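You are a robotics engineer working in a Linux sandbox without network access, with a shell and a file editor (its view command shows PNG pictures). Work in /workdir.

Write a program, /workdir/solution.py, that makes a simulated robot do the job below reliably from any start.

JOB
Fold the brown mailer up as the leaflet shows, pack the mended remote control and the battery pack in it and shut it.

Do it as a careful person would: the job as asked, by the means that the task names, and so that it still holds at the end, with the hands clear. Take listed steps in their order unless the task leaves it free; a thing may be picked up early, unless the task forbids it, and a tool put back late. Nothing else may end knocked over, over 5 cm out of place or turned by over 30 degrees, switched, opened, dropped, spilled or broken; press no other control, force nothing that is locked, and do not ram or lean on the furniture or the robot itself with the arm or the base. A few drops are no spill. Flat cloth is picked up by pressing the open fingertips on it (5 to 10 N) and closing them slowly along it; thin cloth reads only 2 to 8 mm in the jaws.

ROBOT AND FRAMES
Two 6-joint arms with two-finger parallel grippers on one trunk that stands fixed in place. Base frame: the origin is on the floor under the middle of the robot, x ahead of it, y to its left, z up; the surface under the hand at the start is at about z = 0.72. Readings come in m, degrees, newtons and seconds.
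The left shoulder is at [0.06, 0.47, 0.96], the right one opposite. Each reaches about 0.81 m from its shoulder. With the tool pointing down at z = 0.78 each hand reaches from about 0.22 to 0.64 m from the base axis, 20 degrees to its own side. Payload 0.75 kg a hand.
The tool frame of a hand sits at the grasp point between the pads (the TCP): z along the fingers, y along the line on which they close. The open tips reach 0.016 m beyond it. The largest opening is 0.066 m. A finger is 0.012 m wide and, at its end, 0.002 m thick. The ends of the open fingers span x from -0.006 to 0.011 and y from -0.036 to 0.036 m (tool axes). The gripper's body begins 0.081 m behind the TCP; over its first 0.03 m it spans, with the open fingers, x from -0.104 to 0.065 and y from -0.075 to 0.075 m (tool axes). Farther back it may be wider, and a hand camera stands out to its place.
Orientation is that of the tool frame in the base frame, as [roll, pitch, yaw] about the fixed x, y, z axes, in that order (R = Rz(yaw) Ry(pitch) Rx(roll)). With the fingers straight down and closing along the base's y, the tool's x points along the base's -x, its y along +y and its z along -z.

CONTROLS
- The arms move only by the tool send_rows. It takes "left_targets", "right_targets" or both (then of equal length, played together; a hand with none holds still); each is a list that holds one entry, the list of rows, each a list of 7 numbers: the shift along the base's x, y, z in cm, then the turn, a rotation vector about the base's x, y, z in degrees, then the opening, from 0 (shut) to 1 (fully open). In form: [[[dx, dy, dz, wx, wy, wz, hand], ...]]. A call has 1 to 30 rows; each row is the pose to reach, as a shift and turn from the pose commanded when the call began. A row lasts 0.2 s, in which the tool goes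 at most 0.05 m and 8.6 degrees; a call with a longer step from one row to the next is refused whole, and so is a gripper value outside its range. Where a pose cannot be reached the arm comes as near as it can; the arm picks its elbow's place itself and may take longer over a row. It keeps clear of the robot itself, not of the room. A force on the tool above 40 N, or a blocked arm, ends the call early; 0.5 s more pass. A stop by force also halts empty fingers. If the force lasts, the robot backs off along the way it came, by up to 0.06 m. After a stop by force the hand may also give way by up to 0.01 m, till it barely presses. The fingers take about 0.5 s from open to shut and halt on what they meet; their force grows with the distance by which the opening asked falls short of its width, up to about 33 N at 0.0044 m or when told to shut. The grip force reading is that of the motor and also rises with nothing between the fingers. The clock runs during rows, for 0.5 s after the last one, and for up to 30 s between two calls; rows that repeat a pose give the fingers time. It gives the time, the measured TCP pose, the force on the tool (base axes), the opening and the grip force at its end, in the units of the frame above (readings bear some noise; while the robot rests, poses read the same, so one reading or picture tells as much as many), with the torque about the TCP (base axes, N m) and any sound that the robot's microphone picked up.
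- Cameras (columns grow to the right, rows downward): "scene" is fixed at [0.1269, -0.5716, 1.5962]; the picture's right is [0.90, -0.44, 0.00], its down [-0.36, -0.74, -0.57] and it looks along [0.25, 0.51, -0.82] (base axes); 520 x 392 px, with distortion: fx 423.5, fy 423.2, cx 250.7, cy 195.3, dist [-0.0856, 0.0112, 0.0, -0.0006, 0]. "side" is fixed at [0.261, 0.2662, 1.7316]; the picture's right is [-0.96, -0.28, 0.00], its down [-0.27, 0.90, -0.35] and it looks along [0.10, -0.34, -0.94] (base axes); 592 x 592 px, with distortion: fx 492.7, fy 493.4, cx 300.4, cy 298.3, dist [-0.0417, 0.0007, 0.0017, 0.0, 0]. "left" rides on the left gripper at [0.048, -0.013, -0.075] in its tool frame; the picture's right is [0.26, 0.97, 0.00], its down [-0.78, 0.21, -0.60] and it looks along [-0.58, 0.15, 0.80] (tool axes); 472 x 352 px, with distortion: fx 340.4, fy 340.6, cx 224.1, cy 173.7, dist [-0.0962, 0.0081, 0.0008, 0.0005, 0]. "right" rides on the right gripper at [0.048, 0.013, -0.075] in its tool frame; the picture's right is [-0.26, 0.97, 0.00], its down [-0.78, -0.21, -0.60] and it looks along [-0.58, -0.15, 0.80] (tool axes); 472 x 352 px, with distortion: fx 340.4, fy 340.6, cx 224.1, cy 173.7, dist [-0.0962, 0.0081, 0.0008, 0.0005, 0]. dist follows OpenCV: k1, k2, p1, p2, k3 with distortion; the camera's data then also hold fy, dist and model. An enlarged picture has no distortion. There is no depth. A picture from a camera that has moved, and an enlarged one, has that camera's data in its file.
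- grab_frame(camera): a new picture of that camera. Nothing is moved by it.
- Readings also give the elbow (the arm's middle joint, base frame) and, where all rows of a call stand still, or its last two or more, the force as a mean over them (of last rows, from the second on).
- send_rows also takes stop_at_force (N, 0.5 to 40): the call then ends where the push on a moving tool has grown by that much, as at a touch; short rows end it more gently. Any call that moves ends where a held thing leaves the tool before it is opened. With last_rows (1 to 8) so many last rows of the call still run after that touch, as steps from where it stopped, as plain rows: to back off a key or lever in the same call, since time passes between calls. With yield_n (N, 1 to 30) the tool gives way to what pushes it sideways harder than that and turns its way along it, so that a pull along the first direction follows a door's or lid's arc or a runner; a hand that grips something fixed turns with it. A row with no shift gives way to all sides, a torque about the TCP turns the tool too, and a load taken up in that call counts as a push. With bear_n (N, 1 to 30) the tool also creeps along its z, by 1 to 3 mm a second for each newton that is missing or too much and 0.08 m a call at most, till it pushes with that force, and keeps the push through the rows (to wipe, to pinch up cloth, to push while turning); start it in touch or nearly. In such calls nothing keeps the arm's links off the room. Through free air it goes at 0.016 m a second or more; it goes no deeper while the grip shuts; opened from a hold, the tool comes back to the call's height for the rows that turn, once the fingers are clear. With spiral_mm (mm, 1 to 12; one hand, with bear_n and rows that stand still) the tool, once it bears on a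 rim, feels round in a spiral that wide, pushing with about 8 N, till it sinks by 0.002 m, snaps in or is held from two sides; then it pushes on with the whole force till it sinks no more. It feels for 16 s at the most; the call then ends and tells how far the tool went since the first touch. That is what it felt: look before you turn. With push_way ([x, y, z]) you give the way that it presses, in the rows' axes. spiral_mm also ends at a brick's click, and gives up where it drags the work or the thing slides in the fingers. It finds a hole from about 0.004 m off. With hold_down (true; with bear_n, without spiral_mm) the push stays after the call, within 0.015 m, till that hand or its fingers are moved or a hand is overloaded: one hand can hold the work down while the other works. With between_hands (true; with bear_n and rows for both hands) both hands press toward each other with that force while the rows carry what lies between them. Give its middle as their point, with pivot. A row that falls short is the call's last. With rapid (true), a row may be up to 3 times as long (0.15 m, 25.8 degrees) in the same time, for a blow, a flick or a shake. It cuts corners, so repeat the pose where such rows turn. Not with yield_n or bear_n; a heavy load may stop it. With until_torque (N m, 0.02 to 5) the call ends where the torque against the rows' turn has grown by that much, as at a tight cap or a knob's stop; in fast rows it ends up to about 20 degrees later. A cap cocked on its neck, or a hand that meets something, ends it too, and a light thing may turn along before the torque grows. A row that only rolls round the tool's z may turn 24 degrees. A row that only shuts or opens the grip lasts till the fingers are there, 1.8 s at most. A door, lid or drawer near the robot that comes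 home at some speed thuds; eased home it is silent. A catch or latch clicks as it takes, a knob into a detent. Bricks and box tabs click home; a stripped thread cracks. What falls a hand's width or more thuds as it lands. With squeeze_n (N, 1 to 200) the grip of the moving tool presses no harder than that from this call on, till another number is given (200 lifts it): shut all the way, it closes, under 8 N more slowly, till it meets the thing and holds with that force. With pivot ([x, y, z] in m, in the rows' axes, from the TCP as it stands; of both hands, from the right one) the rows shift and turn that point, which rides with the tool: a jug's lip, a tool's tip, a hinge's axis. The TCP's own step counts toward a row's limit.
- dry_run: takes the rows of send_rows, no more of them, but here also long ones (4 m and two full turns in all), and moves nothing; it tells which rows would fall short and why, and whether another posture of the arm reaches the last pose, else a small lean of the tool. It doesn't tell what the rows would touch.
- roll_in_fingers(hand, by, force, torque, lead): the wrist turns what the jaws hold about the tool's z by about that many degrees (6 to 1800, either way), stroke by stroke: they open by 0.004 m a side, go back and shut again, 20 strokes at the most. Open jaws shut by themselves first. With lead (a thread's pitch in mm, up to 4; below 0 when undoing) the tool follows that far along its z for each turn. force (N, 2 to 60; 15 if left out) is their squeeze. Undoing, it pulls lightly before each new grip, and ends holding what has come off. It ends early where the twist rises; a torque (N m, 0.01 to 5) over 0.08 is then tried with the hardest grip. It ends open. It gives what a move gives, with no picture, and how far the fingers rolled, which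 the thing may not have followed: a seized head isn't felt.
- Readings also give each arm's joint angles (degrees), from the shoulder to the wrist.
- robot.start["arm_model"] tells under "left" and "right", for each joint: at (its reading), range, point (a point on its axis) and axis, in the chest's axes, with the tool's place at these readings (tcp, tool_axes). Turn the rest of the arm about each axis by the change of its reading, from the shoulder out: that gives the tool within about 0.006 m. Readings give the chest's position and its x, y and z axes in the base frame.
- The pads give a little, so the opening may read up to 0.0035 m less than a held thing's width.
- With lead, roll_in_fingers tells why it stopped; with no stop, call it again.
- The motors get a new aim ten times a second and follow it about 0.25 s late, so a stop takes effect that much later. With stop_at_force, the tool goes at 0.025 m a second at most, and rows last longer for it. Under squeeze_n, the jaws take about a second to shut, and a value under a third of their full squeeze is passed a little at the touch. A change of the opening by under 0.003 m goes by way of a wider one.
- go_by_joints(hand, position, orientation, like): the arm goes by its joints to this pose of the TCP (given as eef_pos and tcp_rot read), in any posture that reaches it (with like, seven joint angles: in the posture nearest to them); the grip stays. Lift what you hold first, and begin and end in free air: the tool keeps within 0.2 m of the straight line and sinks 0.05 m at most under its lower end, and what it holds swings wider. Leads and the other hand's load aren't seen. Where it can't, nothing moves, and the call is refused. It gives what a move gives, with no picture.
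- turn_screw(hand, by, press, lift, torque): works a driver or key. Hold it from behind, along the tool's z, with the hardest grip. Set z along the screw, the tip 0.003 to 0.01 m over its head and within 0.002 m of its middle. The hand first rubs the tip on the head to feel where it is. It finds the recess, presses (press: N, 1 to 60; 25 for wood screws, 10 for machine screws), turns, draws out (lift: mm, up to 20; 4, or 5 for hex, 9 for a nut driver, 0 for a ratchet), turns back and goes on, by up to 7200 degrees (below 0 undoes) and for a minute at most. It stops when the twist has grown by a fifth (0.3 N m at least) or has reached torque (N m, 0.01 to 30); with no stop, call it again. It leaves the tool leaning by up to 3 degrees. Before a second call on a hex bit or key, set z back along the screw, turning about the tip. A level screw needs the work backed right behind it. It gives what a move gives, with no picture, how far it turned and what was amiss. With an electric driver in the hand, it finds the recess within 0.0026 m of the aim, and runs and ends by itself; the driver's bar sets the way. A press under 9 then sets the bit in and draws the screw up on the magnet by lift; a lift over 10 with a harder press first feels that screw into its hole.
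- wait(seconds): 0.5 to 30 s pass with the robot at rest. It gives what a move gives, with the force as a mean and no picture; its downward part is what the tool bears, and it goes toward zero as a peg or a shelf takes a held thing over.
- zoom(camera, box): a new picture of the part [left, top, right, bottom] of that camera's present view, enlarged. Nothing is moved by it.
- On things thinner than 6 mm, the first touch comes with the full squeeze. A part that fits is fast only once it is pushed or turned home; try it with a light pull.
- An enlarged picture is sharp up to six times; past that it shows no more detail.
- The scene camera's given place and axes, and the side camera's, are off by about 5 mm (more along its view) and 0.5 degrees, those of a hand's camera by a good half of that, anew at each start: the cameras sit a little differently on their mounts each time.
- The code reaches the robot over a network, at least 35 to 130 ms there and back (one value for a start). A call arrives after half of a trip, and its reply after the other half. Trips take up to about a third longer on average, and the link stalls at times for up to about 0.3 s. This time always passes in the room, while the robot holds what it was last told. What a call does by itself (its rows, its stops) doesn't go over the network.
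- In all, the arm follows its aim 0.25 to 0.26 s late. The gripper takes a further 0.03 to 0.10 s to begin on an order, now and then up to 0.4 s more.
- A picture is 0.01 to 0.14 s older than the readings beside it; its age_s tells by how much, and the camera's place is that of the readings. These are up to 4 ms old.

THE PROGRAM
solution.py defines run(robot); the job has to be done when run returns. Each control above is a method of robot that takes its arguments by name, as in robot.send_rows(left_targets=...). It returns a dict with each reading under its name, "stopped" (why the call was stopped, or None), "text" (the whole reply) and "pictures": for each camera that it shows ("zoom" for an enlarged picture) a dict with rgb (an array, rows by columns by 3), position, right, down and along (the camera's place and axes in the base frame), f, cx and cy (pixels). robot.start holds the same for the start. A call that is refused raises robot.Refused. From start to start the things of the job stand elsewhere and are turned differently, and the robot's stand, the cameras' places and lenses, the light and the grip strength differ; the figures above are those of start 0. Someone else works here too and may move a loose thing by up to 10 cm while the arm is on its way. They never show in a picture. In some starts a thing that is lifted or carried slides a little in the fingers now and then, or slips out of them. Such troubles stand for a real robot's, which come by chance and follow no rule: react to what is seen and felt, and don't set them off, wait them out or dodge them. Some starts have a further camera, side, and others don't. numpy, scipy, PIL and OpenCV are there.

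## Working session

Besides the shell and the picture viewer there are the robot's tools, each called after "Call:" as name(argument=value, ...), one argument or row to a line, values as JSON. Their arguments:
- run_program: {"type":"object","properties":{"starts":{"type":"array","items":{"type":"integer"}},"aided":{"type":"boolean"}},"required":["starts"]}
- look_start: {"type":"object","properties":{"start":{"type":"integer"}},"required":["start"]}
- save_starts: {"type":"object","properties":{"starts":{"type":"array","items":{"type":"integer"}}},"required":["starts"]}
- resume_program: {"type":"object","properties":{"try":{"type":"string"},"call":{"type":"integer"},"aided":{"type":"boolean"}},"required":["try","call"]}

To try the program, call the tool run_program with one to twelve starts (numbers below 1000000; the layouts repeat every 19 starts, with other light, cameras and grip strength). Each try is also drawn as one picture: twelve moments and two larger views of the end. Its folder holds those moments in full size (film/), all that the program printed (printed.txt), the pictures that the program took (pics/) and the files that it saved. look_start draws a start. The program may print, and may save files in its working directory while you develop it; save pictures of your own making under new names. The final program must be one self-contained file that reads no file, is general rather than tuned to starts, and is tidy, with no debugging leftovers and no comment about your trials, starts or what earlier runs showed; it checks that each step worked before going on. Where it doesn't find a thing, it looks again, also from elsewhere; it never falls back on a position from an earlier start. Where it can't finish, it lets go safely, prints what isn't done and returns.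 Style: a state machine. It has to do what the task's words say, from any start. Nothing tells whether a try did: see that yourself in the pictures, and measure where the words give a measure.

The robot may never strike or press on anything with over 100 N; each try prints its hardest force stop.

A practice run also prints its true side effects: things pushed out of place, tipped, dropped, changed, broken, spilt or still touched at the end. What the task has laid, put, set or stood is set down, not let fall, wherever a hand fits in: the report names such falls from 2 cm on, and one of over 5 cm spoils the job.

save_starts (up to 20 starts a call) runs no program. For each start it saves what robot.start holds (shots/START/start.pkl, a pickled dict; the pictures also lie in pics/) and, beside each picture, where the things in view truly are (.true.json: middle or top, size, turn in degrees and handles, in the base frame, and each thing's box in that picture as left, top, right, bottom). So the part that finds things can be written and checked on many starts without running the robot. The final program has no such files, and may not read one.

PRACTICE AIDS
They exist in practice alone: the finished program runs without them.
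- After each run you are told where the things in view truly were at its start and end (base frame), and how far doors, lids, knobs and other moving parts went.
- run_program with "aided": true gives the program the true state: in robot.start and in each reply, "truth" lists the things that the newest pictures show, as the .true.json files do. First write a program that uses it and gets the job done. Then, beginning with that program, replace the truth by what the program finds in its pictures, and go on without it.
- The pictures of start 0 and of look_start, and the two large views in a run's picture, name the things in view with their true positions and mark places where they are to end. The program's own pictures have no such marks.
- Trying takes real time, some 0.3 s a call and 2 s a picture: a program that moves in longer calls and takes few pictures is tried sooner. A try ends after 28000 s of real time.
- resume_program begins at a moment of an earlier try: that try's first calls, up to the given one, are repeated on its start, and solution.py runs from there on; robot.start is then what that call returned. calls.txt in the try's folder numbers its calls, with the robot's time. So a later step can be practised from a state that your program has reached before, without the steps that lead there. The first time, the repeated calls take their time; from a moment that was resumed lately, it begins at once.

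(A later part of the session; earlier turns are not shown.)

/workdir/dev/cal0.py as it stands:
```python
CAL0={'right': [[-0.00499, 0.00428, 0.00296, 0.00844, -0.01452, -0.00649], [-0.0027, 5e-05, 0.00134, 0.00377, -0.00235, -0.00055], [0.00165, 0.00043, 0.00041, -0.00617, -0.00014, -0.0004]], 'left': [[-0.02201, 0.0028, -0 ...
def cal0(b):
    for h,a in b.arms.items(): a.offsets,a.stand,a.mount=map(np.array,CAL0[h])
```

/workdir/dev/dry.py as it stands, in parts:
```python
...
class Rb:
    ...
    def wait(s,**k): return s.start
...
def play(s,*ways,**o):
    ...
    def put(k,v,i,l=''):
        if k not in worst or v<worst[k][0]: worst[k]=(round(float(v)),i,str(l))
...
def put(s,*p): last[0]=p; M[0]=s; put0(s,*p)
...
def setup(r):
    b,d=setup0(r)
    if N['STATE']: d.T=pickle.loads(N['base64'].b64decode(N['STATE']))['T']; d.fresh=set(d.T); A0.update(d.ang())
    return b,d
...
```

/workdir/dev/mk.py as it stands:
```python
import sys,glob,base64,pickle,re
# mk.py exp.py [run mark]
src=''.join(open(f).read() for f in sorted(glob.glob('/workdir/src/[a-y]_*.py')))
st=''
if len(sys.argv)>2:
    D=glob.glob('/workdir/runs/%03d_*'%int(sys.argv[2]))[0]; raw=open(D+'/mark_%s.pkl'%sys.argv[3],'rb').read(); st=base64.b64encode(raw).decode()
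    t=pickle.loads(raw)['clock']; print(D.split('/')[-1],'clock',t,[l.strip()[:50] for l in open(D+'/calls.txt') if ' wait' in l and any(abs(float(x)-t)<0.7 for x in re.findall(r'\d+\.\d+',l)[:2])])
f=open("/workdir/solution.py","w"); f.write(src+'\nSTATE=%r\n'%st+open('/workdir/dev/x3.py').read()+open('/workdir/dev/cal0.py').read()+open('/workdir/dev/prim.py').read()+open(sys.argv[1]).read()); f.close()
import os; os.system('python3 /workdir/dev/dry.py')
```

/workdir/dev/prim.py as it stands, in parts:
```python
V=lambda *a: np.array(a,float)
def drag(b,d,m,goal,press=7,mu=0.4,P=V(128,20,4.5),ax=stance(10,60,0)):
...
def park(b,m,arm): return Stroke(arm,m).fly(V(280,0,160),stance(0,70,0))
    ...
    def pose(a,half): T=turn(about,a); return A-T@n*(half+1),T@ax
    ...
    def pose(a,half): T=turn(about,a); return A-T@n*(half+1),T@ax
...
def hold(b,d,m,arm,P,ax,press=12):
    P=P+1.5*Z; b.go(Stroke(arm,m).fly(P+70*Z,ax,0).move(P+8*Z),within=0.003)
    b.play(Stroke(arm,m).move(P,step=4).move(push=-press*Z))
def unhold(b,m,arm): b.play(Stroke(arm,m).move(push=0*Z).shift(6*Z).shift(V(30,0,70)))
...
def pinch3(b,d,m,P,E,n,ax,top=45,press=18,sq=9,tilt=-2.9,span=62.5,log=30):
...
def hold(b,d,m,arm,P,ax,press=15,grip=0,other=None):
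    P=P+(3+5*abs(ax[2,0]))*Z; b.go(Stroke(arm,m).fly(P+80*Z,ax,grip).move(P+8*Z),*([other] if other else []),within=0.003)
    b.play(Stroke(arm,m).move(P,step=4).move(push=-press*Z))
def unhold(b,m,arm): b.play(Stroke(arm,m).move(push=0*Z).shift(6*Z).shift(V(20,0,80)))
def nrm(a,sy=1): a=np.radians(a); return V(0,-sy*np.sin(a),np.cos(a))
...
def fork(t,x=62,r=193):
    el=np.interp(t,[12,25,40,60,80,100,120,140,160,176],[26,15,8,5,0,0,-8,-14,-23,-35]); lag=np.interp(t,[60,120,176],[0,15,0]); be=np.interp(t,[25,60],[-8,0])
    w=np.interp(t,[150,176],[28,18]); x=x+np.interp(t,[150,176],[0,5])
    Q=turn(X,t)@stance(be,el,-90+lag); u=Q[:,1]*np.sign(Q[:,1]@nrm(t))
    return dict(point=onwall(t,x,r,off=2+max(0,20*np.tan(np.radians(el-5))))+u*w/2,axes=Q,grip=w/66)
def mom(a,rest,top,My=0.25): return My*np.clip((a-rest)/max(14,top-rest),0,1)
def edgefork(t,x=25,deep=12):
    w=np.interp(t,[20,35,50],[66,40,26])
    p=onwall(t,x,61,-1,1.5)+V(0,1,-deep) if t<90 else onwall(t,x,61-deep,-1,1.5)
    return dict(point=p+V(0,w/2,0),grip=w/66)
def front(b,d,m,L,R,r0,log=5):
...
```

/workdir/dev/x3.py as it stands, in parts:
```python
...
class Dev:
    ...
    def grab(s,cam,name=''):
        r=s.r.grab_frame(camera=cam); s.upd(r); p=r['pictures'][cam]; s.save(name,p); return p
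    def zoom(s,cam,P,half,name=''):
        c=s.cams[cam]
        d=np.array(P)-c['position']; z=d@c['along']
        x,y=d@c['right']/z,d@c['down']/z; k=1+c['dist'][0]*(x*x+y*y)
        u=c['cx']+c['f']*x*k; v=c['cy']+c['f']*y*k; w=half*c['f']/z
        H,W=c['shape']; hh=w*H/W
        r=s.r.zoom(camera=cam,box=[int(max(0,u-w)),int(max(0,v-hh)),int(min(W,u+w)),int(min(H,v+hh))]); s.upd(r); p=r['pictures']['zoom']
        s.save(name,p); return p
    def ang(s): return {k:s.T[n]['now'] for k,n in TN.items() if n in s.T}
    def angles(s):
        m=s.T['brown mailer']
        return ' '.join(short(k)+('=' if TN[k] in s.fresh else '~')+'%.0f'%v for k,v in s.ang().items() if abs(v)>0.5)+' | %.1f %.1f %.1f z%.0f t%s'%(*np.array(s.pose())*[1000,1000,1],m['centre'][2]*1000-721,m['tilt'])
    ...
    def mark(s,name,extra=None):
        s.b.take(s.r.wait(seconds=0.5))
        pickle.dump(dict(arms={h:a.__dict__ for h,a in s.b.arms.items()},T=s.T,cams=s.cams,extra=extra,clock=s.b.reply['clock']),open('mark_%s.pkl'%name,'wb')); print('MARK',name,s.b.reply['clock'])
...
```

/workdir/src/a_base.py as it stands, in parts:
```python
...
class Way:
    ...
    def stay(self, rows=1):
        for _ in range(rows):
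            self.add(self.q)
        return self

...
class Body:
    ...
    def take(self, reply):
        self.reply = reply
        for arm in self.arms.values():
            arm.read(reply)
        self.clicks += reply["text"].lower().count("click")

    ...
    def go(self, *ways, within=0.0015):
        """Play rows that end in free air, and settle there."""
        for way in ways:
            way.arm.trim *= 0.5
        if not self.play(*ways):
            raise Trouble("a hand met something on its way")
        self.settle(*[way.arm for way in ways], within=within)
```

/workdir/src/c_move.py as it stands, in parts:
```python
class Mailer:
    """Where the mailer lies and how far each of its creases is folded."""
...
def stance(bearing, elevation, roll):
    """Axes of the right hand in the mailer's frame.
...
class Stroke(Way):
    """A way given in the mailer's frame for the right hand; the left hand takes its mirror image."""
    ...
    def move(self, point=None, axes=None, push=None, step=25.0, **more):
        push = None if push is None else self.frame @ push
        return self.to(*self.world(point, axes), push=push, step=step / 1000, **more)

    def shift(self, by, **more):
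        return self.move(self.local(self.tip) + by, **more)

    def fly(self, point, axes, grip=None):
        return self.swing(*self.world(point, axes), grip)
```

View /workdir/runs/037_start0/film.png

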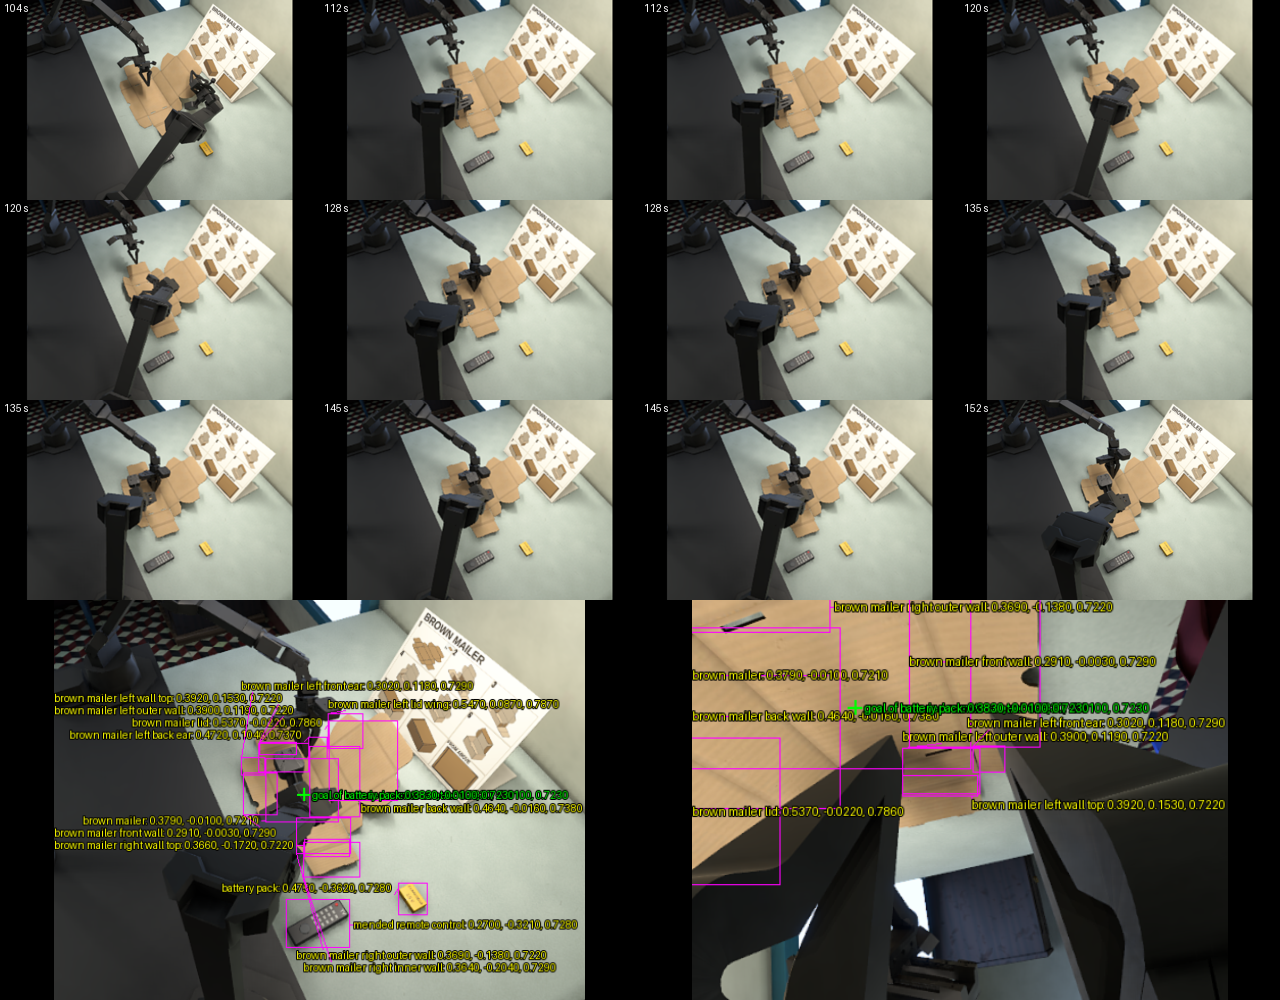

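```bash
cd /workdir; sed -n 55,64p runs/037_start0/calls.txt | cut -c1-200; ls runs/037_start0/film
```

```text
55 104.6 s send_rows
56 105.4 s wait
57 107.7 s send_rows
58 111.9 s send_rows
59 112.7 s send_rows
60 113.5 s send_rows
61 114.5 s send_rows
62 115.7 s send_rows
63 116.7 s send_rows
64 120.2 s send_rows
00_104s.png
01_112s.png
02_112s.png
03_120s.png
04_120s.png
05_128s.png
06_128s.png
07_135s.png
08_135s.png
09_145s.png
10_145s.png
11_152s.png
```

```bash
cd /workdir; cat > dev/e24.py <<'E'
def run(robot):
    b,d=setup(robot); cal0(b); L,R=b.left,b.right; m=Mailer(*d.pose())
    b.play(Stroke(R,m).shift(V(30,0,0))); d.st(R,m); d.zoom('scene',R.pose()[0],0.1)
    b.play(Stroke(R,m).shift(V(40,0,0))); d.st(R,m)
    b.play(Stroke(R,m).move(V(170,80,150))); d.st(R,m)
    b.play(Stroke(L,m).shift(V(130,0,20))); d.st(L,m)
    pinch3(b,d,m,R,V(70,-120,0),Y,stance(0,80,0)); d.mark('p')
    front(b,d,m,L,R,d.ang()['front']); d.grab('side'); d.mark('f')
E
python3 dev/mk.py dev/e24.py 35 d
```

```text
dry ok, about 41 s
035_start0 clock 105.7 ['56 105.7 s wait']
```

Call:
resume_program(
  try="035_start0",
  call=56,
  aided=true,
)

```text
start 0: the program ran to its end; ended at 153 s after 28 calls; force stops 0; side effects: none; picture: runs/038_start0/film.png
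truly, at the start (base frame, m): brown mailer middle [0.339, 0.045, 0.721], turned -97.0 degrees; mended remote control middle [0.27, -0.321, 0.728], turned -86.0 degrees; brown mailer inside top [0.343, 0.044, 0.723], turned -97.0 degrees; battery pack middle [0.475, -0.362, 0.728], turned -88.0 degrees; brown mailer back wall middle [0.428, 0.034, 0.721], turned to -0.0 degrees (shut 90.0, open 0.0); brown mailer front wall middle [0.25, 0.055, 0.721], turned to 0.0 degrees (shut 90.0, open 0.0); brown mailer left outer wall middle [0.354, 0.173, 0.721], turned to -0.0 degrees (shut 90.0, open 0.0); brown mailer right outer wall middle [0.324, -0.083, 0.721], turned to -0.0 degrees (shut 90.0, open 0.0); brown mailer left back ear middle [0.441, 0.155, 0.721], turned to 0.0 degrees (shut 90.0, open 0.0); brown mailer right back ear middle [0.412, -0.086, 0.721], turned to 0.0 degrees (shut 90.0, open 0.0); brown mailer left front ear middle [0.265, 0.175, 0.721], turned to -0.0 degrees (shut 90.0, open 0.0); brown mailer left wall top middle [0.358, 0.206, 0.721], turned to 0.0 degrees (shut 90.0, open 0.0); brown mailer right front ear middle [0.237, -0.065, 0.721], turned to -0.0 degrees (shut 90.0, open 0.0); brown mailer lid middle [0.515, 0.024, 0.721], turned to -0.0 degrees (shut 90.0, open 0.0); brown mailer right wall top middle [0.32, -0.117, 0.721], turned to 0.0 degrees (shut 90.0, open 0.0); brown mailer right inner wall middle [0.316, -0.15, 0.721], turned to 0.0 degrees (shut 90.0, open 0.0)
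truly, at the end (base frame, m): brown mailer middle [0.379, -0.009, 0.721], turned -95.0 degrees; mended remote control middle [0.27, -0.321, 0.728], turned -86.0 degrees; brown mailer inside top [0.383, -0.01, 0.723], turned -95.0 degrees; battery pack middle [0.475, -0.362, 0.728], turned -88.0 degrees; brown mailer back wall middle [0.464, -0.017, 0.738], turned to 32.0 degrees (shut 90.0, open 0.0); brown mailer right front ear middle [0.301, -0.123, 0.75], turned to -13.8 degrees (shut 90.0, open 0.0); brown mailer front wall middle [0.318, -0.004, 0.752], turned to 85.0 degrees (shut 90.0, open 0.0); brown mailer left back ear middle [0.473, 0.104, 0.737], turned to 0.1 degrees (shut 90.0, open 0.0); brown mailer lid middle [0.538, -0.023, 0.784], turned to 0.1 degrees (shut 90.0, open 0.0); brown mailer left outer wall middle [0.391, 0.119, 0.722], turned to 0.1 degrees (shut 90.0, open 0.0); brown mailer left front ear middle [0.322, 0.116, 0.75], turned to -13.8 degrees (shut 90.0, open 0.0); brown mailer right outer wall middle [0.368, -0.138, 0.722], turned to 0.0 degrees (shut 90.0, open 0.0); brown mailer left lid wing middle [0.548, 0.086, 0.785], turned to 0.1 degrees (shut 90.0, open 0.0); brown mailer right wall top middle [0.365, -0.172, 0.722], turned to 0.0 degrees (shut 90.0, open 0.0); brown mailer right inner wall middle [0.362, -0.204, 0.729], turned to 13.9 degrees (shut 90.0, open 0.0); brown mailer left wall top middle [0.394, 0.153, 0.722], turned to 0.2 degrees (shut 90.0, open 0.0)
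truly, parts that move: brown mailer back wall turns from 90 (shut) to 0 (open) degrees: -0 at the start, -0 to 42.5 on the way, 32 at the end; brown mailer front wall turns from 90 (shut) to 0 (open) degrees: 0 at the start, 0 to 148 on the way, 85 at the end; brown mailer left outer wall turns from 90 (shut) to 0 (open) degrees: -0 at the start, -0 to 0.9 on the way, 0.1 at the end; brown mailer right outer wall turns from 90 (shut) to 0 (open) degrees: -0 at the start, -0 to 0.6 on the way, 0 at the end; brown mailer left back ear turns from 90 (shut) to 0 (open) degrees: 0 at the start, 0 to 0.1 on the way, 0.1 at the end; brown mailer right back ear turns from 90 (shut) to 0 (open) degrees: 0 at the start, 0 to 0.2 on the way, 0.1 at the end; brown mailer left front ear turns from 90 (shut) to 0 (open) degrees: -0 at the start, -31.6 to 0.2 on the way, -13.8 at the end; brown mailer left wall top turns from 90 (shut) to 0 (open) degrees: 0 at the start, 0 to 0.4 on the way, 0.2 at the end
 r tip [ 86.2 190.9 142.9] miss [-1.4 -1.4 -5.3] F [-2.2  5.3 -3.5] op 28.0 | back=41 lid=2 Rfe=1 Rw=-1 Ri~14 Li~16 | 380.0 -9.0 -93.2 z0 t0
 r tip [129.5 192.6 143.2] miss [ 1.8  0.4 -5. ] F [-0.4  4.3 -3. ] op 28.0 | back=34 lid=1 Rfe=1 Rw=-1 Ri~14 Li~16 | 378.0 -11.2 -95.8 z0 t0
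 r tip [169.6  78.  144.9] miss [-0.4 -2.  -5.1] F [-0.4  2.5 -3.1] op 28.0 | back=34 lid=1 Rfe~1 Rw=-1 Ri=14 Li~16 | 378.1 -11.2 -95.7 z0 t0
 l tip [129.8  -8.8 110.7] miss [-0.4  3.4  1.7] F [-1.8  2.7 -1.3] op 0.0 | back~34 lid=1 Rfe~1 Rw=-1 Ri=14 Li=16 | 378.1 -11.3 -95.7 z0 t0
   P op66.0 z3.5 te0.5 back=34 lid~1 Rfe=1 Rw~-1 Ri=14 Li=16 | 378.1 -11.2 -95.7 z0 t0
   S op64.6 z3.4 te0.6 back=33 lid~1 Rfe=1 Rw~-1 Ri=14 Li=16 | 377.4 -11.2 -95.9 z1 t0
       [59.5] front=46 back=33 lid~1 Rfe=1 Rw~-1 Ri=14 Li=16 | 376.0 -10.7 -95.4 z0 t0
   off op65.3 z86.2 te1.0 front=18 back~33 lid~1 Rfe=1 Rw~-1 Ri=14 Li=16 | 376.0 -10.7 -95.4 z0 t0
MARK p 127.2
held l tip [14.3 27.6  5. ] miss [-0.7 -0.4 -0.1] F [-3.5  2.1 21.5] op 0.0 | front=18 back=33 Rfe=1 Rw~-1 Ri=14 Li~16 | 376.0 -10.7 -95.4 z0 t0
  0 r tip [ 23.7 -85.1  29.7] miss [-1.3  2.3 -0.4] F [-4.  -2.3 -5.4] op 32.7 | front=42 back=32 Rfe=1 Rw~-1 Ro=1 Ri~14 Lo=1 Li~16 | 379.1 -9.2 -95.2 z0 t0
  5 r tip [ 24.9 -55.3  49.5] miss [-0.1  4.7  0.8] F [-0.3 -5.2 -2.2] op 26.0 | front=78 back=32 Rfe=1 Rw~-1 Ro=1 Ri~14 Lo=1 Li~16 | 379.5 -9.1 -95.1 z0 t0
  10 r tip [ 24.8 -27.6  48.4] miss [-0.2  2.1  0.6] F [ 2.  -5.8  3.2] op 26.0 | front=111 back=32 Rfe=1 Rw~-1 Ro=1 Ri~14 Lo=1 Li~16 | 379.5 -9.1 -95.1 z0 t0
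  15 r tip [24.  -8.  34.8] miss [-1.  -1.4  4.1] F [ 8.3 -8.4 11.6] op 26.9 | front=141 back=32 Rfe=-10 Rw~-1 Ri~14 Lfe=-10 Li~16 | 379.4 -9.1 -95.1 z0 t0
  20 r tip [21.4 -7.6 31.9] miss [-3.6 -4.2  6.1] F [ 6.4 -8.  14.2] op 26.9 | front=144 back=32 Rfe=-19 Rw~-1 Ri~14 Lfe=-19 Li~16 | 379.5 -9.0 -95.1 z0 t0
dwell r tip [20.9 -6.  29.4] miss [-4.1 -2.6  3.6] F [ 2.1 -8.1 12.6] op 26.8 | front=148 back=32 Rfe=-32 Rw~-1 Ri~14 Lfe=-32 Li~16 | 379.5 -8.9 -95.1 z0 t0
dwell r tip [20.9 -6.  29.4] miss [-4.1 -2.6  3.6] F [ 2.1 -8.1 12.6] op 26.8 | front=148 back=32 Rfe=-32 Rw~-1 Ri~14 Lfe=-32 Li~16 | 379.5 -8.9 -95.1 z0 t0
front=85 back=32 Rfe=-14 Rw~-1 Ri=14 Lfe=-14 Li~16 | 379.4 -9.4 -95.0 z0 t0
MARK f 153.2
```

```bash
cd /workdir
cat > dev/e25.py <<'E'
def run(robot):
    b,d=setup(robot); cal0(b); L,R=b.left,b.right; m=Mailer(*d.pose()); r0=d.ang()['back']
    b.play(Stroke(L,m).move(V(156,0,120)))
    f=fork(r0); p=f['point']-4*nrm(r0)
    hold(b,d,m,L,V(156,0,0),stance(0,42,0),press=22,grip=1,other=Stroke(R,m).fly(V(220,100,170),f['axes'],0.6)); d.st(L,m,'held'); m.put(*d.pose())
    b.go(Stroke(R,m).move(p+V(45,0,0))); m.moving='flap,lid,back,wing'
    w=Stroke(R,m).move(p,step=15)
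    for t in np.linspace(r0+8,154,15): w.move(**fork(t),push=mom(t,r0,85)/193*1000*nrm(t),degrees=15)
    b.play(w); d.grab('side'); d.st(R,m,'over'); b.take(robot.wait(seconds=5)); d.grab('scene');  d.st(R,m,'over')
    w=Stroke(R,m)
    for t in np.linspace(143,86,6): w.move(**fork(t),push=mom(t,86,154)/193*1000*nrm(t),degrees=15)
    b.play(w.shift(V(50,0,0),grip=0.7)); d.st(R,m,'back'); unhold(b,m,L); b.play(park(b,m,L),park(b,m,R)); d.grab('side'); print(d.angles()); d.mark('e')
E
python3 dev/mk.py dev/e25.py 38 f
```

```text
line [631, 601] of 3 {'l:Li': (7, 1, 'fing')}
line [638, 602] of 6 {'l:Li': (7, 0, 'fing')}
dry ok, about 26 s
038_start0 clock 153.2 ['84 153.2 s wait']
```

Call:
resume_program(
  try="038_start0",
  call=84,
  aided=true,
)

```text
start 0: the program ran to its end; ended at 191 s after 19 calls; force stops 1, the hardest at 40 N; side effects: none; picture: runs/039_start0/film.png
truly, at the start (base frame, m): brown mailer middle [0.339, 0.045, 0.721], turned -97.0 degrees; mended remote control middle [0.27, -0.321, 0.728], turned -86.0 degrees; brown mailer inside top [0.343, 0.044, 0.723], turned -97.0 degrees; battery pack middle [0.475, -0.362, 0.728], turned -88.0 degrees; brown mailer back wall middle [0.428, 0.034, 0.721], turned to -0.0 degrees (shut 90.0, open 0.0); brown mailer front wall middle [0.25, 0.055, 0.721], turned to 0.0 degrees (shut 90.0, open 0.0); brown mailer left outer wall middle [0.354, 0.173, 0.721], turned to -0.0 degrees (shut 90.0, open 0.0); brown mailer right outer wall middle [0.324, -0.083, 0.721], turned to -0.0 degrees (shut 90.0, open 0.0); brown mailer left back ear middle [0.441, 0.155, 0.721], turned to 0.0 degrees (shut 90.0, open 0.0); brown mailer right back ear middle [0.412, -0.086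, 0.721], turned to 0.0 degrees (shut 90.0, open 0.0); brown mailer left front ear middle [0.265, 0.175, 0.721], turned to -0.0 degrees (shut 90.0, open 0.0); brown mailer left wall top middle [0.358, 0.206, 0.721], turned to 0.0 degrees (shut 90.0, open 0.0); brown mailer right front ear middle [0.237, -0.065, 0.721], turned to -0.0 degrees (shut 90.0, open 0.0); brown mailer lid middle [0.515, 0.024, 0.721], turned to -0.0 degrees (shut 90.0, open 0.0); brown mailer right wall top middle [0.32, -0.117, 0.721], turned to 0.0 degrees (shut 90.0, open 0.0); brown mailer right inner wall middle [0.316, -0.15, 0.721], turned to 0.0 degrees (shut 90.0, open 0.0)
truly, at the end (base frame, m): brown mailer middle [0.379, -0.015, 0.722], turned -95.0 degrees; mended remote control middle [0.27, -0.321, 0.728], turned -86.0 degrees; brown mailer inside top [0.383, -0.015, 0.723], turned -95.0 degrees; battery pack middle [0.475, -0.362, 0.728], turned -88.0 degrees; brown mailer right inner wall middle [0.362, -0.209, 0.729], turned to 13.9 degrees (shut 90.0, open 0.0); brown mailer left inner wall middle [0.397, 0.179, 0.729], turned to 15.4 degrees (shut 90.0, open 0.0); brown mailer right wall top middle [0.365, -0.177, 0.722], turned to -0.0 degrees (shut 90.0, open 0.0); brown mailer left wall top middle [0.394, 0.147, 0.722], turned to -0.7 degrees (shut 90.0, open 0.0); brown mailer right outer wall middle [0.368, -0.143, 0.722], turned to 0.1 degrees (shut 90.0, open 0.0); brown mailer right front ear middle [0.282, -0.128, 0.732], turned to 0.6 degrees (shut 90.0, open 0.0); brown mailer left outer wall middle [0.391, 0.113, 0.722], turned to 0.1 degrees (shut 90.0, open 0.0); brown mailer right back ear middle [0.454, -0.143, 0.733], turned to 0.1 degrees (shut 90.0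, open 0.0); brown mailer left back ear middle [0.476, 0.098, 0.733], turned to 0.1 degrees (shut 90.0, open 0.0); brown mailer left front ear middle [0.304, 0.113, 0.731], turned to 0.2 degrees (shut 90.0, open 0.0); brown mailer left lid wing middle [0.558, 0.079, 0.768], turned to 0.1 degrees (shut 90.0, open 0.0); brown mailer right lid wing middle [0.538, -0.139, 0.767], turned to -1.5 degrees (shut 90.0, open 0.0)
truly, parts that move: brown mailer back wall turns from 90 (shut) to 0 (open) degrees: -0 at the start, -0 to 42.5 on the way, 23.6 at the end; brown mailer front wall turns from 90 (shut) to 0 (open) degrees: 0 at the start, 0 to 46.2 on the way, 19.8 at the end; brown mailer left outer wall turns from 90 (shut) to 0 (open) degrees: -0 at the start, -0.3 to 0.9 on the way, 0.1 at the end; brown mailer right outer wall turns from 90 (shut) to 0 (open) degrees: -0 at the start, -0 to 0.4 on the way, 0.1 at the end; brown mailer left back ear turns from 90 (shut) to 0 (open) degrees: 0 at the start, 0 to 0.1 on the way, 0.1 at the end; brown mailer right back ear turns from 90 (shut) to 0 (open) degrees: 0 at the start, 0 to 0.2 on the way, 0.1 at the end; brown mailer left front ear turns from 90 (shut) to 0 (open) degrees: -0 at the start, -0 to 0.2 on the way, 0.2 at the end; brown mailer left wall top turns from 90 (shut) to 0 (open) degrees: 0 at the start, -0.7 to 0.4 on the way, -0.7 at the end
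held l tip [161.4  -6.4   7.3] miss [ 5.4 -6.4  0.6] F [-3.   2.1  6. ] op 66.2 | front=20 back=30 Rfe~1 Rw=-1 Ri=14 Lt=-1 Li=15 | 377.1 -15.2 -96.1 z1 t0
   TEXT right hand out of reach, approached as far as the arm can: row 29 (row 29: the arm would meet the robot's body; short by 0.011 m and 5.0 degrees)
stopped: out of reach
over r tip [  66.  -125.7   97.7] miss [0. 0. 0.] F [-0.7 -0.3  0.1] op 28.1 | front=20 back=24 lid~-1 Rfe=1 Rw~-2 Ri=14 Lt=-1 Li=15 | 379.2 -14.5 -95.3 z1 t0
over r tip [  66.5 -126.3   97.2] miss [ 0.5 -0.6 -0.5] F [-0.6  0.5 -0.1] op 28.1 | front=20 back=24 lid~-1 Rfe=1 Rw~-2 Ri=14 Lt=-1 Li=15 | 379.0 -14.4 -95.3 z1 t0
back r tip [111.4  62.2 199.9] miss [-0.6  1.5  3.5] F [-1.4  2.8 -3.3] op 46.1 | front=20 back=24 lid~-1 Rfe~1 Rw=-2 Ri~14 Lt=-1 Li=15 | 379.0 -14.2 -95.3 z1 t0
front~20 back~24 lid~-1 Rfe=1 Rw=-2 Ri=14 Lt=-1 Li=15 | 379.3 -15.0 -95.2 z1 t0
MARK e 191.0
```

```bash
cd /workdir; paste <(sed -n 56,88p runs/038_start0/calls.txt | cut -c1-60) <(sed -n 56,88p runs/039_start0/calls.txt | cut -c1-100)
```

```text
56 105.4 s wait	56 105.4 s wait
57 106.4 s send_rows	57 106.4 s send_rows
58 106.5 s zoom	58 106.5 s zoom
59 107.9 s send_rows	59 107.9 s send_rows
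60 109.5 s send_rows	60 109.5 s send_rows
61 111.6 s send_rows	61 111.6 s send_rows
62 115.9 s send_rows	62 115.8 s send_rows
63 116.7 s send_rows	63 116.6 s send_rows
64 117.5 s send_rows	64 117.4 s send_rows
65 118.3 s send_rows	65 118.3 s send_rows
66 119.6 s send_rows	66 119.5 s send_rows
67 120.6 s send_rows	67 120.5 s send_rows
68 124.0 s send_rows	68 123.9 s send_rows
69 126.1 s send_rows	69 126.0 s send_rows
70 127.2 s wait	70 127.0 s wait
71 131.9 s send_rows	71 131.7 s send_rows
72 133.1 s send_rows	72 132.9 s send_rows
73 134.5 s send_rows	73 134.5 s send_rows
74 136.2 s send_rows	74 136.2 s send_rows
75 137.8 s send_rows	75 137.1 s send_rows
76 139.5 s send_rows	76 138.7 s send_rows
77 141.1 s send_rows	77 140.4 s send_rows
78 141.9 s send_rows	78 141.1 s send_rows
79 145.8 s send_rows	79 145.0 s send_rows
80 145.9 s grab_frame	80 145.1 s grab_frame
81 149.7 s send_rows	81 148.9 s send_rows
82 151.5 s send_rows	82 150.7 s send_rows
83 151.6 s grab_frame	83 150.8 s grab_frame
84 153.2 s wait	84 152.4 s wait
	85 154.0 s send_rows
	86 158.8 s send_rows
	87 159.6 s send_rows
	88 160.4 s send_rows
```

View /workdir/runs/039_start0/film.png

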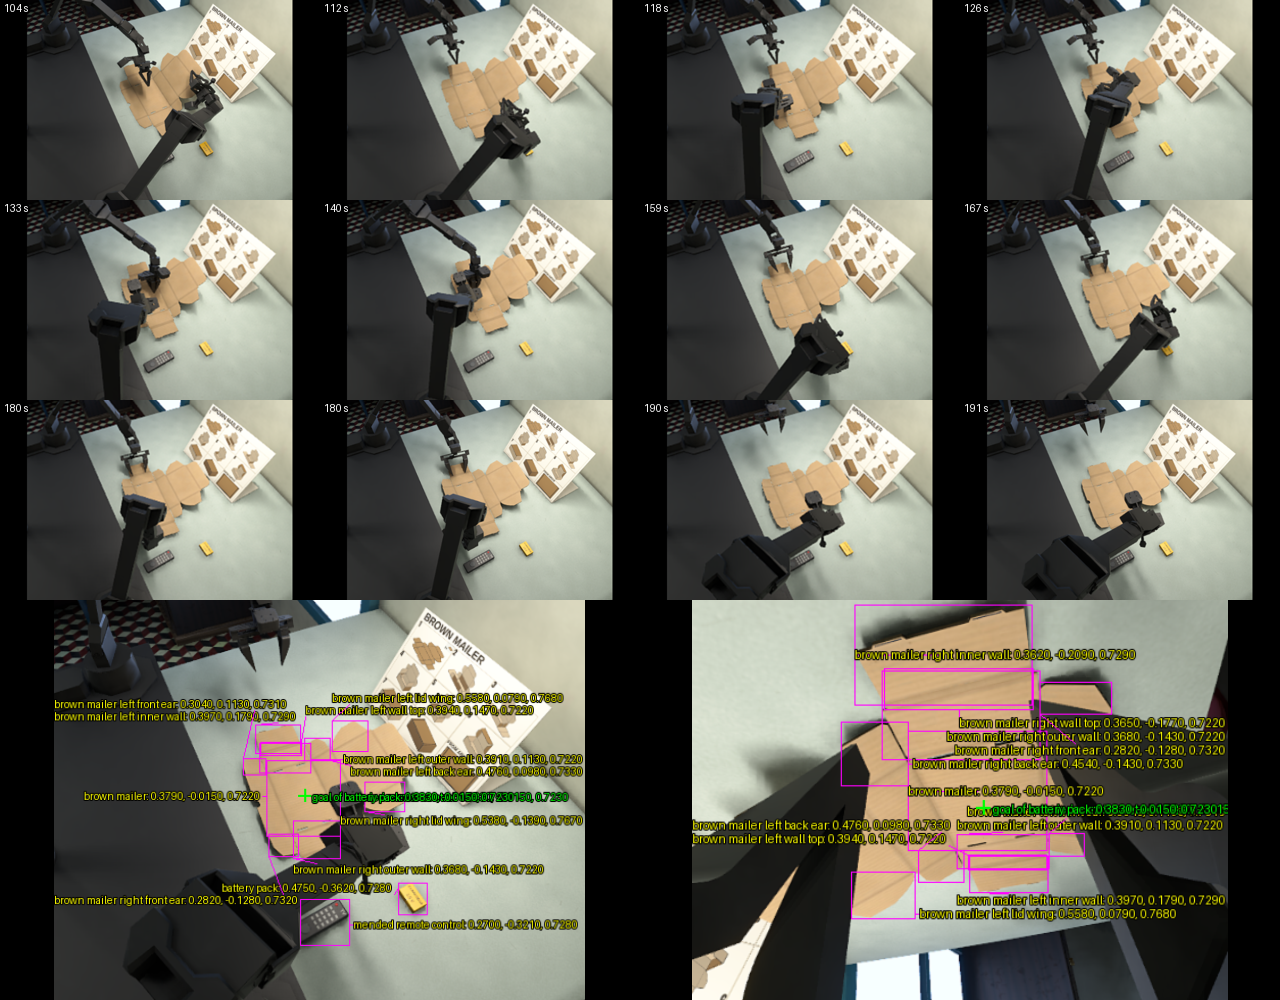

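```bash
cd /workdir; cat > dev/e26.py <<'E'
def run(robot):
    print(robot.start['text'][:1500])
    b,d=setup(robot); d.grab('side'); d.grab('right'); d.grab('scene'); print(d.angles())
E
python3 dev/mk.py dev/e26.py 38 p
```

```text
dry ok, about 0 s
038_start0 clock 127.2 ['70 127.2 s wait']
```

Call:
resume_program(
  try="039_start0",
  call=75,
  aided=true,
)

```text
start 0: the program ran to its end; ended at 138 s after 3 calls; force stops 1, the hardest at 40 N; side effects: post box is still touched; post box front is still touched; picture: runs/040_start0/film.png
truly, at the start (base frame, m): brown mailer middle [0.339, 0.045, 0.721], turned -97.0 degrees; mended remote control middle [0.27, -0.321, 0.728], turned -86.0 degrees; brown mailer inside top [0.343, 0.044, 0.723], turned -97.0 degrees; battery pack middle [0.475, -0.362, 0.728], turned -88.0 degrees; brown mailer back wall middle [0.428, 0.034, 0.721], turned to -0.0 degrees (shut 90.0, open 0.0); brown mailer front wall middle [0.25, 0.055, 0.721], turned to 0.0 degrees (shut 90.0, open 0.0); brown mailer left outer wall middle [0.354, 0.173, 0.721], turned to -0.0 degrees (shut 90.0, open 0.0); brown mailer right outer wall middle [0.324, -0.083, 0.721], turned to -0.0 degrees (shut 90.0, open 0.0); brown mailer left back ear middle [0.441, 0.155, 0.721], turned to 0.0 degrees (shut 90.0, open 0.0); brown mailer right back ear middle [0.412, -0.086, 0.721], turned to 0.0 degrees (shut 90.0, open 0.0); brown mailer left front ear middle [0.265, 0.175, 0.721], turned to -0.0 degrees (shut 90.0, open 0.0); brown mailer left wall top middle [0.358, 0.206, 0.721], turned to 0.0 degrees (shut 90.0, open 0.0); brown mailer right front ear middle [0.237, -0.065, 0.721], turned to -0.0 degrees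 (shut 90.0, open 0.0); brown mailer lid middle [0.515, 0.024, 0.721], turned to -0.0 degrees (shut 90.0, open 0.0); brown mailer right wall top middle [0.32, -0.117, 0.721], turned to 0.0 degrees (shut 90.0, open 0.0); brown mailer right inner wall middle [0.316, -0.15, 0.721], turned to 0.0 degrees (shut 90.0, open 0.0)
truly, at the end (base frame, m): brown mailer middle [0.382, -0.01, 0.725], turned -95.0 degrees; mended remote control middle [0.27, -0.321, 0.728], turned -86.0 degrees; brown mailer inside top [0.386, -0.01, 0.726], turned -95.0 degrees; battery pack middle [0.475, -0.362, 0.728], turned -88.0 degrees; brown mailer front wall middle [0.3, -0.002, 0.746], turned to 34.5 degrees (shut 90.0, open 0.0); brown mailer back wall middle [0.468, -0.018, 0.736], turned to 31.7 degrees (shut 90.0, open 0.0); brown mailer right front ear middle [0.289, -0.123, 0.746], turned to 0.6 degrees (shut 90.0, open 0.0); brown mailer left outer wall middle [0.395, 0.119, 0.725], turned to 0.5 degrees (shut 90.0, open 0.0); brown mailer left back ear middle [0.478, 0.103, 0.736], turned to 0.1 degrees (shut 90.0, open 0.0); brown mailer lid middle [0.545, -0.025, 0.778], turned to 0.0 degrees (shut 90.0, open 0.0); brown mailer right outer wall middle [0.37, -0.138, 0.725], turned to 0.4 degrees (shut 90.0, open 0.0); brown mailer left wall top middle [0.398, 0.152, 0.725], turned to 0.2 degrees (shut 90.0, open 0.0); brown mailer left front ear middle [0.312, 0.119, 0.745], turned to 0.2 degrees (shut 90.0, open 0.0); brown mailer right back ear middle [0.455, -0.138, 0.736], turned to 0.1 degrees (shut 90.0, open 0.0); brown mailer left lid wing middle [0.556, 0.084, 0.779], turned to 0.1 degrees (shut 90.0, open 0.0); brown mailer right wall top middle [0.367, -0.172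, 0.725], turned to -0.0 degrees (shut 90.0, open 0.0)
truly, parts that move: brown mailer back wall turns from 90 (shut) to 0 (open) degrees: -0 at the start, -0 to 42.5 on the way, 31.7 at the end; brown mailer front wall turns from 90 (shut) to 0 (open) degrees: 0 at the start, 0 to 46.2 on the way, 34.5 at the end; brown mailer left outer wall turns from 90 (shut) to 0 (open) degrees: -0 at the start, -0 to 0.9 on the way, 0.5 at the end; brown mailer right outer wall turns from 90 (shut) to 0 (open) degrees: -0 at the start, -0 to 0.4 on the way, 0.4 at the end; brown mailer left back ear turns from 90 (shut) to 0 (open) degrees: 0 at the start, 0 to 0.1 on the way, 0.1 at the end; brown mailer right back ear turns from 90 (shut) to 0 (open) degrees: 0 at the start, 0 to 0.2 on the way, 0.1 at the end; brown mailer left front ear turns from 90 (shut) to 0 (open) degrees: -0 at the start, -0 to 0.2 on the way, 0.2 at the end; brown mailer left wall top turns from 90 (shut) to 0 (open) degrees: 0 at the start, 0 to 0.4 on the way, 0.2 at the end
clock: 137.1
left_eef_pos: [0.4176, 0.0106, 0.7503]
left_tcp_rot: [-165.7, 28.4, 99.6]
left_wrist_force: [0.5, 0.9, 5.0]
left_ft_torque: [0.06, -0.02, 0.01]
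left_opening: 0.0001
left_gripper_force: 25.7
left_joint angles: [42.7, 55.0, 0.0, 67.9, 38.5, 50.1, -64.9]
left_elbow: [0.2653, 0.2801, 1.0809]
right_eef_pos: [0.2849, -0.0289, 0.7671]
right_tcp_rot: [179.9, 32.6, -94.1]
right_wrist_force: [-1.9, -0.2, 0.7]
right_ft_torque: [0.01, -0.06, -0.04]
right_opening: 0.0267
right_gripper_force: 1.1
right_joint angles: [56.9, 34.1, 0.0, 108.8, 63.2, 17.1, -87.3]
right_elbow: [0.1793, -0.2878, 1.1766]
right joints allow a turn about the tool's z of: [260.0, -90.0]
chest position: [-0.0001, 0.0002, 0.96]
chest axes: [[1.0, 0.0, 0.0001], [0.0, 1.0, 0.0], [-0.0001, 0.0, 1.0]]
stops so far: 1, the hardest at 40 N
stopped in row 2 (left hand): the force on the tool passed its limit at 40 N (the readings are from after the stop); the commanded pose is now the measured one
front=34 back=32 Rfe=1 Rw~-1 Ri~14 Li~16 | 382.9 -9.8 -95.4 z4 t3
```

```bash
cd /workdir
cat >> dev/prim.py <<'E'
def front(b,d,m,L,R,r0,log=30):
    m.put(*d.pose()); ax=stance(0,58,0); p=edgefork(r0)['point']-6*Y; p[2]=max(p[2],8); m.moving='front'; HA=stance(15,58,30)
    hold(b,d,m,L,V(22,0,0),HA,press=16,other=Stroke(R,m).fly(p+V(60,0,60),ax,1)); d.st(L,m,'held'); m.put(*d.pose())
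    b.go(Stroke(R,m).move(p))
    def stroke(w,angles,r0,top):
        for t in angles:
            a=np.radians(t); w.move(**edgefork(t),push=mom(t,r0,top,0.3)/55*1000*nrm(t,-1)+3*max(0,np.cos(a))*V(0,np.cos(a),-np.sin(a)))
        return w
    b.play(stroke(Stroke(R,m).move(**edgefork(r0),push=3*Y),np.linspace(r0+5,100,12),r0,45)); d.st(R,m,100); d.st(L,m,100)
    w=stroke(Stroke(R,m),(85,70,55),48,100); w.move(edgefork(48)['point']-4*Y,push=0*Z); b.play(w)
    H=V(18,28,5.5); b.play(Stroke(L,m).move(push=0*Z).shift(8*Z).move(H+8*Z).stay().move(H,step=4).move(push=-16*Z)); d.st(L,m,'hop')
    b.play(stroke(Stroke(R,m),np.linspace(48,150,13),48,100).move(push=8*nrm(150,-1)).stay(14)); d.st(R,m,150); d.st(L,m,150)
    w=stroke(Stroke(R,m),np.linspace(140,90,6),88,150)
    b.play(w.shift(-10*Y,push=0*Z).shift(V(20,0,50)).shift(V(80,0,30))); m.angles['front']=86; m.moving=''; unhold(b,m,L); print(d.angles())
def back2(b,d,m,L,R,r0):
    m.put(*d.pose()); b.play(Stroke(L,m).move(V(156,0,120)))
    f=fork(r0); p=f['point']-4*nrm(r0)
    hold(b,d,m,L,V(154,0,0),stance(0,46,0),press=18,grip=1,other=Stroke(R,m).fly(V(220,100,170),f['axes'],0.6)); d.st(L,m,'held'); m.put(*d.pose())
    b.go(Stroke(R,m).move(p+V(45,0,0))); m.moving='flap,lid,back,wing'
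    w=Stroke(R,m).move(p,step=15)
    for t in np.linspace(r0+8,154,15): w.move(**fork(t),push=mom(t,r0,85,0.3)/193*1000*nrm(t),degrees=15)
    b.play(w); d.grab('side'); d.st(R,m,'over'); b.take(b.robot.wait(seconds=5)); d.grab('scene');  d.st(R,m,'over')
    w=Stroke(R,m)
    for t in np.linspace(143,88,6): w.move(**fork(t),push=mom(t,86,154)/193*1000*nrm(t),degrees=15)
    b.play(w.shift(V(50,0,0),grip=0.8).shift(V(60,0,0))); m.angles.update(back=84,lid=6); m.moving=''; d.st(R,m,'back'); unhold(b,m,L); b.play(park(b,m,L),park(b,m,R)); d.grab('side'); print(d.angles())
def park(b,m,arm): return Stroke(arm,m).fly(V(280,-20,150),stance(0,60,0))
E
cat > dev/e25.py <<'E'
def run(robot):
    b,d=setup(robot); cal0(b); L,R=b.left,b.right; m=Mailer(*d.pose())
    b.play(Stroke(R,m).shift(V(70,0,0)).move(V(170,80,150)),Stroke(L,m).shift(V(130,0,20))); m.angles['back']=34
    drag(b,d,m,V(0.40,0,-90),P=V(130,0,4.5))
    pinch3(b,d,m,R,V(70,-120,0),Y,stance(0,80,0))
    front(b,d,m,L,R,d.ang()['front']); back2(b,d,m,L,R,d.ang()['back']); d.mark('e')
E
python3 dev/mk.py dev/e25.py 35 d
```

```text
line [658, 648] of 31 {'rroom': (5, 2, '[ 21.  65.  60. 104.  65. 101.]')}
dry ok, about 70 s
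035_start0 clock 105.7 ['56 105.7 s wait']
```

Call:
resume_program(
  try="035_start0",
  call=56,
  aided=true,
)

```text
start 0: the program crashed; ended at 166 s after 29 calls; force stops 0; side effects: post box left side is still touched; post box left roll is still touched; picture: runs/041_start0/film.png
truly, at the start (base frame, m): brown mailer middle [0.339, 0.045, 0.721], turned -97.0 degrees; mended remote control middle [0.27, -0.321, 0.728], turned -86.0 degrees; brown mailer inside top [0.343, 0.044, 0.723], turned -97.0 degrees; battery pack middle [0.475, -0.362, 0.728], turned -88.0 degrees; brown mailer back wall middle [0.428, 0.034, 0.721], turned to -0.0 degrees (shut 90.0, open 0.0); brown mailer front wall middle [0.25, 0.055, 0.721], turned to 0.0 degrees (shut 90.0, open 0.0); brown mailer left outer wall middle [0.354, 0.173, 0.721], turned to -0.0 degrees (shut 90.0, open 0.0); brown mailer right outer wall middle [0.324, -0.083, 0.721], turned to -0.0 degrees (shut 90.0, open 0.0); brown mailer left back ear middle [0.441, 0.155, 0.721], turned to 0.0 degrees (shut 90.0, open 0.0); brown mailer right back ear middle [0.412, -0.086, 0.721], turned to 0.0 degrees (shut 90.0, open 0.0); brown mailer left front ear middle [0.265, 0.175, 0.721], turned to -0.0 degrees (shut 90.0, open 0.0); brown mailer left wall top middle [0.358, 0.206, 0.721], turned to 0.0 degrees (shut 90.0, open 0.0); brown mailer right front ear middle [0.237, -0.065, 0.721], turned to -0.0 degrees (shut 90.0, open 0.0); brown mailer lid middle [0.515, 0.024, 0.721], turned to -0.0 degrees (shut 90.0, open 0.0); brown mailer right wall top middle [0.32, -0.117, 0.721], turned to 0.0 degrees (shut 90.0, open 0.0); brown mailer right inner wall middle [0.316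, -0.15, 0.721], turned to 0.0 degrees (shut 90.0, open 0.0)
truly, at the end (base frame, m): brown mailer middle [0.405, 0.003, 0.722], turned -89.0 degrees; mended remote control middle [0.27, -0.321, 0.728], turned -86.0 degrees; brown mailer inside top [0.409, 0.003, 0.723], turned -89.0 degrees; battery pack middle [0.475, -0.362, 0.728], turned -88.0 degrees; brown mailer left wall top middle [0.404, 0.166, 0.721], turned to 1.2 degrees (shut 90.0, open 0.0); brown mailer left inner wall middle [0.403, 0.198, 0.73], turned to 15.5 degrees (shut 90.0, open 0.0); brown mailer left outer wall middle [0.404, 0.132, 0.721], turned to -0.1 degrees (shut 90.0, open 0.0); brown mailer right lid wing middle [0.568, -0.105, 0.782], turned to -1.3 degrees (shut 90.0, open 0.0); brown mailer left front ear middle [0.337, 0.123, 0.75], turned to -7.9 degrees (shut 90.0, open 0.0); brown mailer left back ear middle [0.488, 0.125, 0.736], turned to 0.1 degrees (shut 90.0, open 0.0); brown mailer tuck flap middle [0.639, 0.005, 0.825], turned to 0.1 degrees (shut 90.0, open 0.0); brown mailer lid middle [0.566, 0.004, 0.782], turned to -0.1 degrees (shut 90.0, open 0.0); brown mailer right back ear middle [0.49, -0.118, 0.736], turned to 0.1 degrees (shut 90.0, open 0.0); brown mailer front wall middle [0.341, 0.002, 0.751], turned to 80.7 degrees (shut 90.0, open 0.0); brown mailer left lid wing middle [0.566, 0.114, 0.782], turned to 0.1 degrees (shut 90.0, open 0.0); brown mailer back wall middle [0.491, 0.004, 0.737], turned to 30.6 degrees (shut 90.0, open 0.0)
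truly, parts that move: brown mailer back wall turns from 90 (shut) to 0 (open) degrees: -0 at the start, -0 to 42.5 on the way, 30.6 at the end; brown mailer front wall turns from 90 (shut) to 0 (open) degrees: 0 at the start, 0 to 144.7 on the way, 80.7 at the end; brown mailer left outer wall turns from 90 (shut) to 0 (open) degrees: -0 at the start, -0.1 to 0.9 on the way, -0.1 at the end; brown mailer right outer wall turns from 90 (shut) to 0 (open) degrees: -0 at the start, -0 to 0.4 on the way, 0 at the end; brown mailer left back ear turns from 90 (shut) to 0 (open) degrees: 0 at the start, 0 to 0.1 on the way, 0.1 at the end; brown mailer right back ear turns from 90 (shut) to 0 (open) degrees: 0 at the start, 0 to 0.2 on the way, 0.1 at the end; brown mailer left front ear turns from 90 (shut) to 0 (open) degrees: -0 at the start, -22.6 to 0.2 on the way, -7.9 at the end; brown mailer left wall top turns from 90 (shut) to 0 (open) degrees: 0 at the start, 0 to 1.2 on the way, 1.2 at the end
59.4 z3.4 te-0.0 back~31 lid~1 Rfe=1 Rw~-1 Ri=14 Li=16 | 398.7 0.3 -90.5 z1 t0
       [56.2] front=44 back=31 lid~1 Rfe=1 Rw~-1 Ri=14 Li=16 | 397.5 0.9 -90.2 z0 t0
   off op66.0 z84.8 te-0.3 front=17 back~31 lid~1 Rfe=1 Rw~-1 Ri=14 Li=16 | 398.9 1.2 -90.4 z1 t0
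held l tip [22.  -1.8  5.3] miss [ 0.  -1.8 -0. ] F [-0.5 -1.  16. ] op 0.0 | front=17 back=31 Rfe=1 Rw~-1 Ri=14 Li=16 | 399.1 1.1 -90.3 z0 t0
100 r tip [ 25.  -34.2  51.7] miss [-0.   4.8  1.6] F [ 2.3 -6.6  3. ] op 26.6 | front=96 back=31 Rfe=1 Rw~-1 Ri~14 Lo=1 Li=16 | 406.0 3.0 -89.3 z0 t0
100 l tip [25.1  2.6  5.1] miss [ 2.9  2.8 -0.1] F [-0.6  1.2 16.6] op 0.0 | front=96 back=31 Rfe=1 Rw~-1 Ri~14 Lo=1 Li=16 | 406.0 3.0 -89.3 z0 t0
hop l tip [20.4 28.2  5.4] miss [ 2.4  0.2 -0.1] F [-2.  -1.2 17.4] op 0.0 | front=43 back=31 Rfe=1 Rw~-1 Ri~14 Lo=1 Li~16 | 405.9 2.7 -89.3 z0 t0
150 r tip [22.8 -3.9 30.7] miss [-2.2  0.4  3.4] F [ 2.2 -7.7 10.9] op 27.3 | front=145 back=31 Rfe=-22 Rw~-1 Ri~14 Lfe=-22 Li~16 | 405.8 2.7 -89.3 z0 t0
150 l tip [20.5 28.5  5.3] miss [ 2.5  0.5 -0.2] F [-1.3 -0.8 17.1] op 0.0 | front=145 back=31 Rfe=-22 Rw~-1 Ri~14 Lfe=-22 Li~16 | 405.8 2.7 -89.3 z0 t0
front=81 back=31 Rfe=-8 Rw~-1 Ri=14 Lfe=-8 Li~16 | 406.0 2.7 -89.3 z1 t0
held l tip [154.4  -2.1   6.8] miss [ 0.4 -2.1  0.3] F [-1.2 -3.5 21. ] op 65.8 | front=81 back=31 Rfe~-8 Rw=-1 Ri=14 Lfe=-8 Lt=1 Li=16 | 405.2 2.9 -89.5 z1 t0
Traceback (most recent call last):
  File "solution.py", line 658, in run
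    front(b,d,m,L,R,d.ang()['front']); back2(b,d,m,L,R,d.ang()['back']); d.mark('e')
                                       ~~~~~^^^^^^^^^^^^^^^^^^^^^^^^^^^
  File "solution.py", line 646, in back2
    w=Stroke(R,m).move(p,step=15)
  File "solution.py", line 419, in move
    return self.to(*self.world(point, axes), push=push, step=step / 1000, **more)
           ~~~~~~~^^^^^^^^^^^^^^^^^^^^^^^^^^^^^^^^^^^^^^^^^^^^^^^^^^^^^^^^^^^^^^^
  File "solution.py", line 215, in to
    self.add(self.arm.joints_for(self.tip + (tip - self.tip) * s, spin(about * s) @ self.R))
    ~~~~~~~~^^^^^^^^^^^^^^^^^^^^^^^^^^^^^^^^^^^^^^^^^^^^^^^^^^^^^^^^^^^^^^^^^^^^^^^^^^^^^^^^
  File "solution.py", line 199, in add
    raise Trouble("the %s arm cannot reach there" % self.arm.name)
<run_path>.Trouble: the right arm cannot reach there
```

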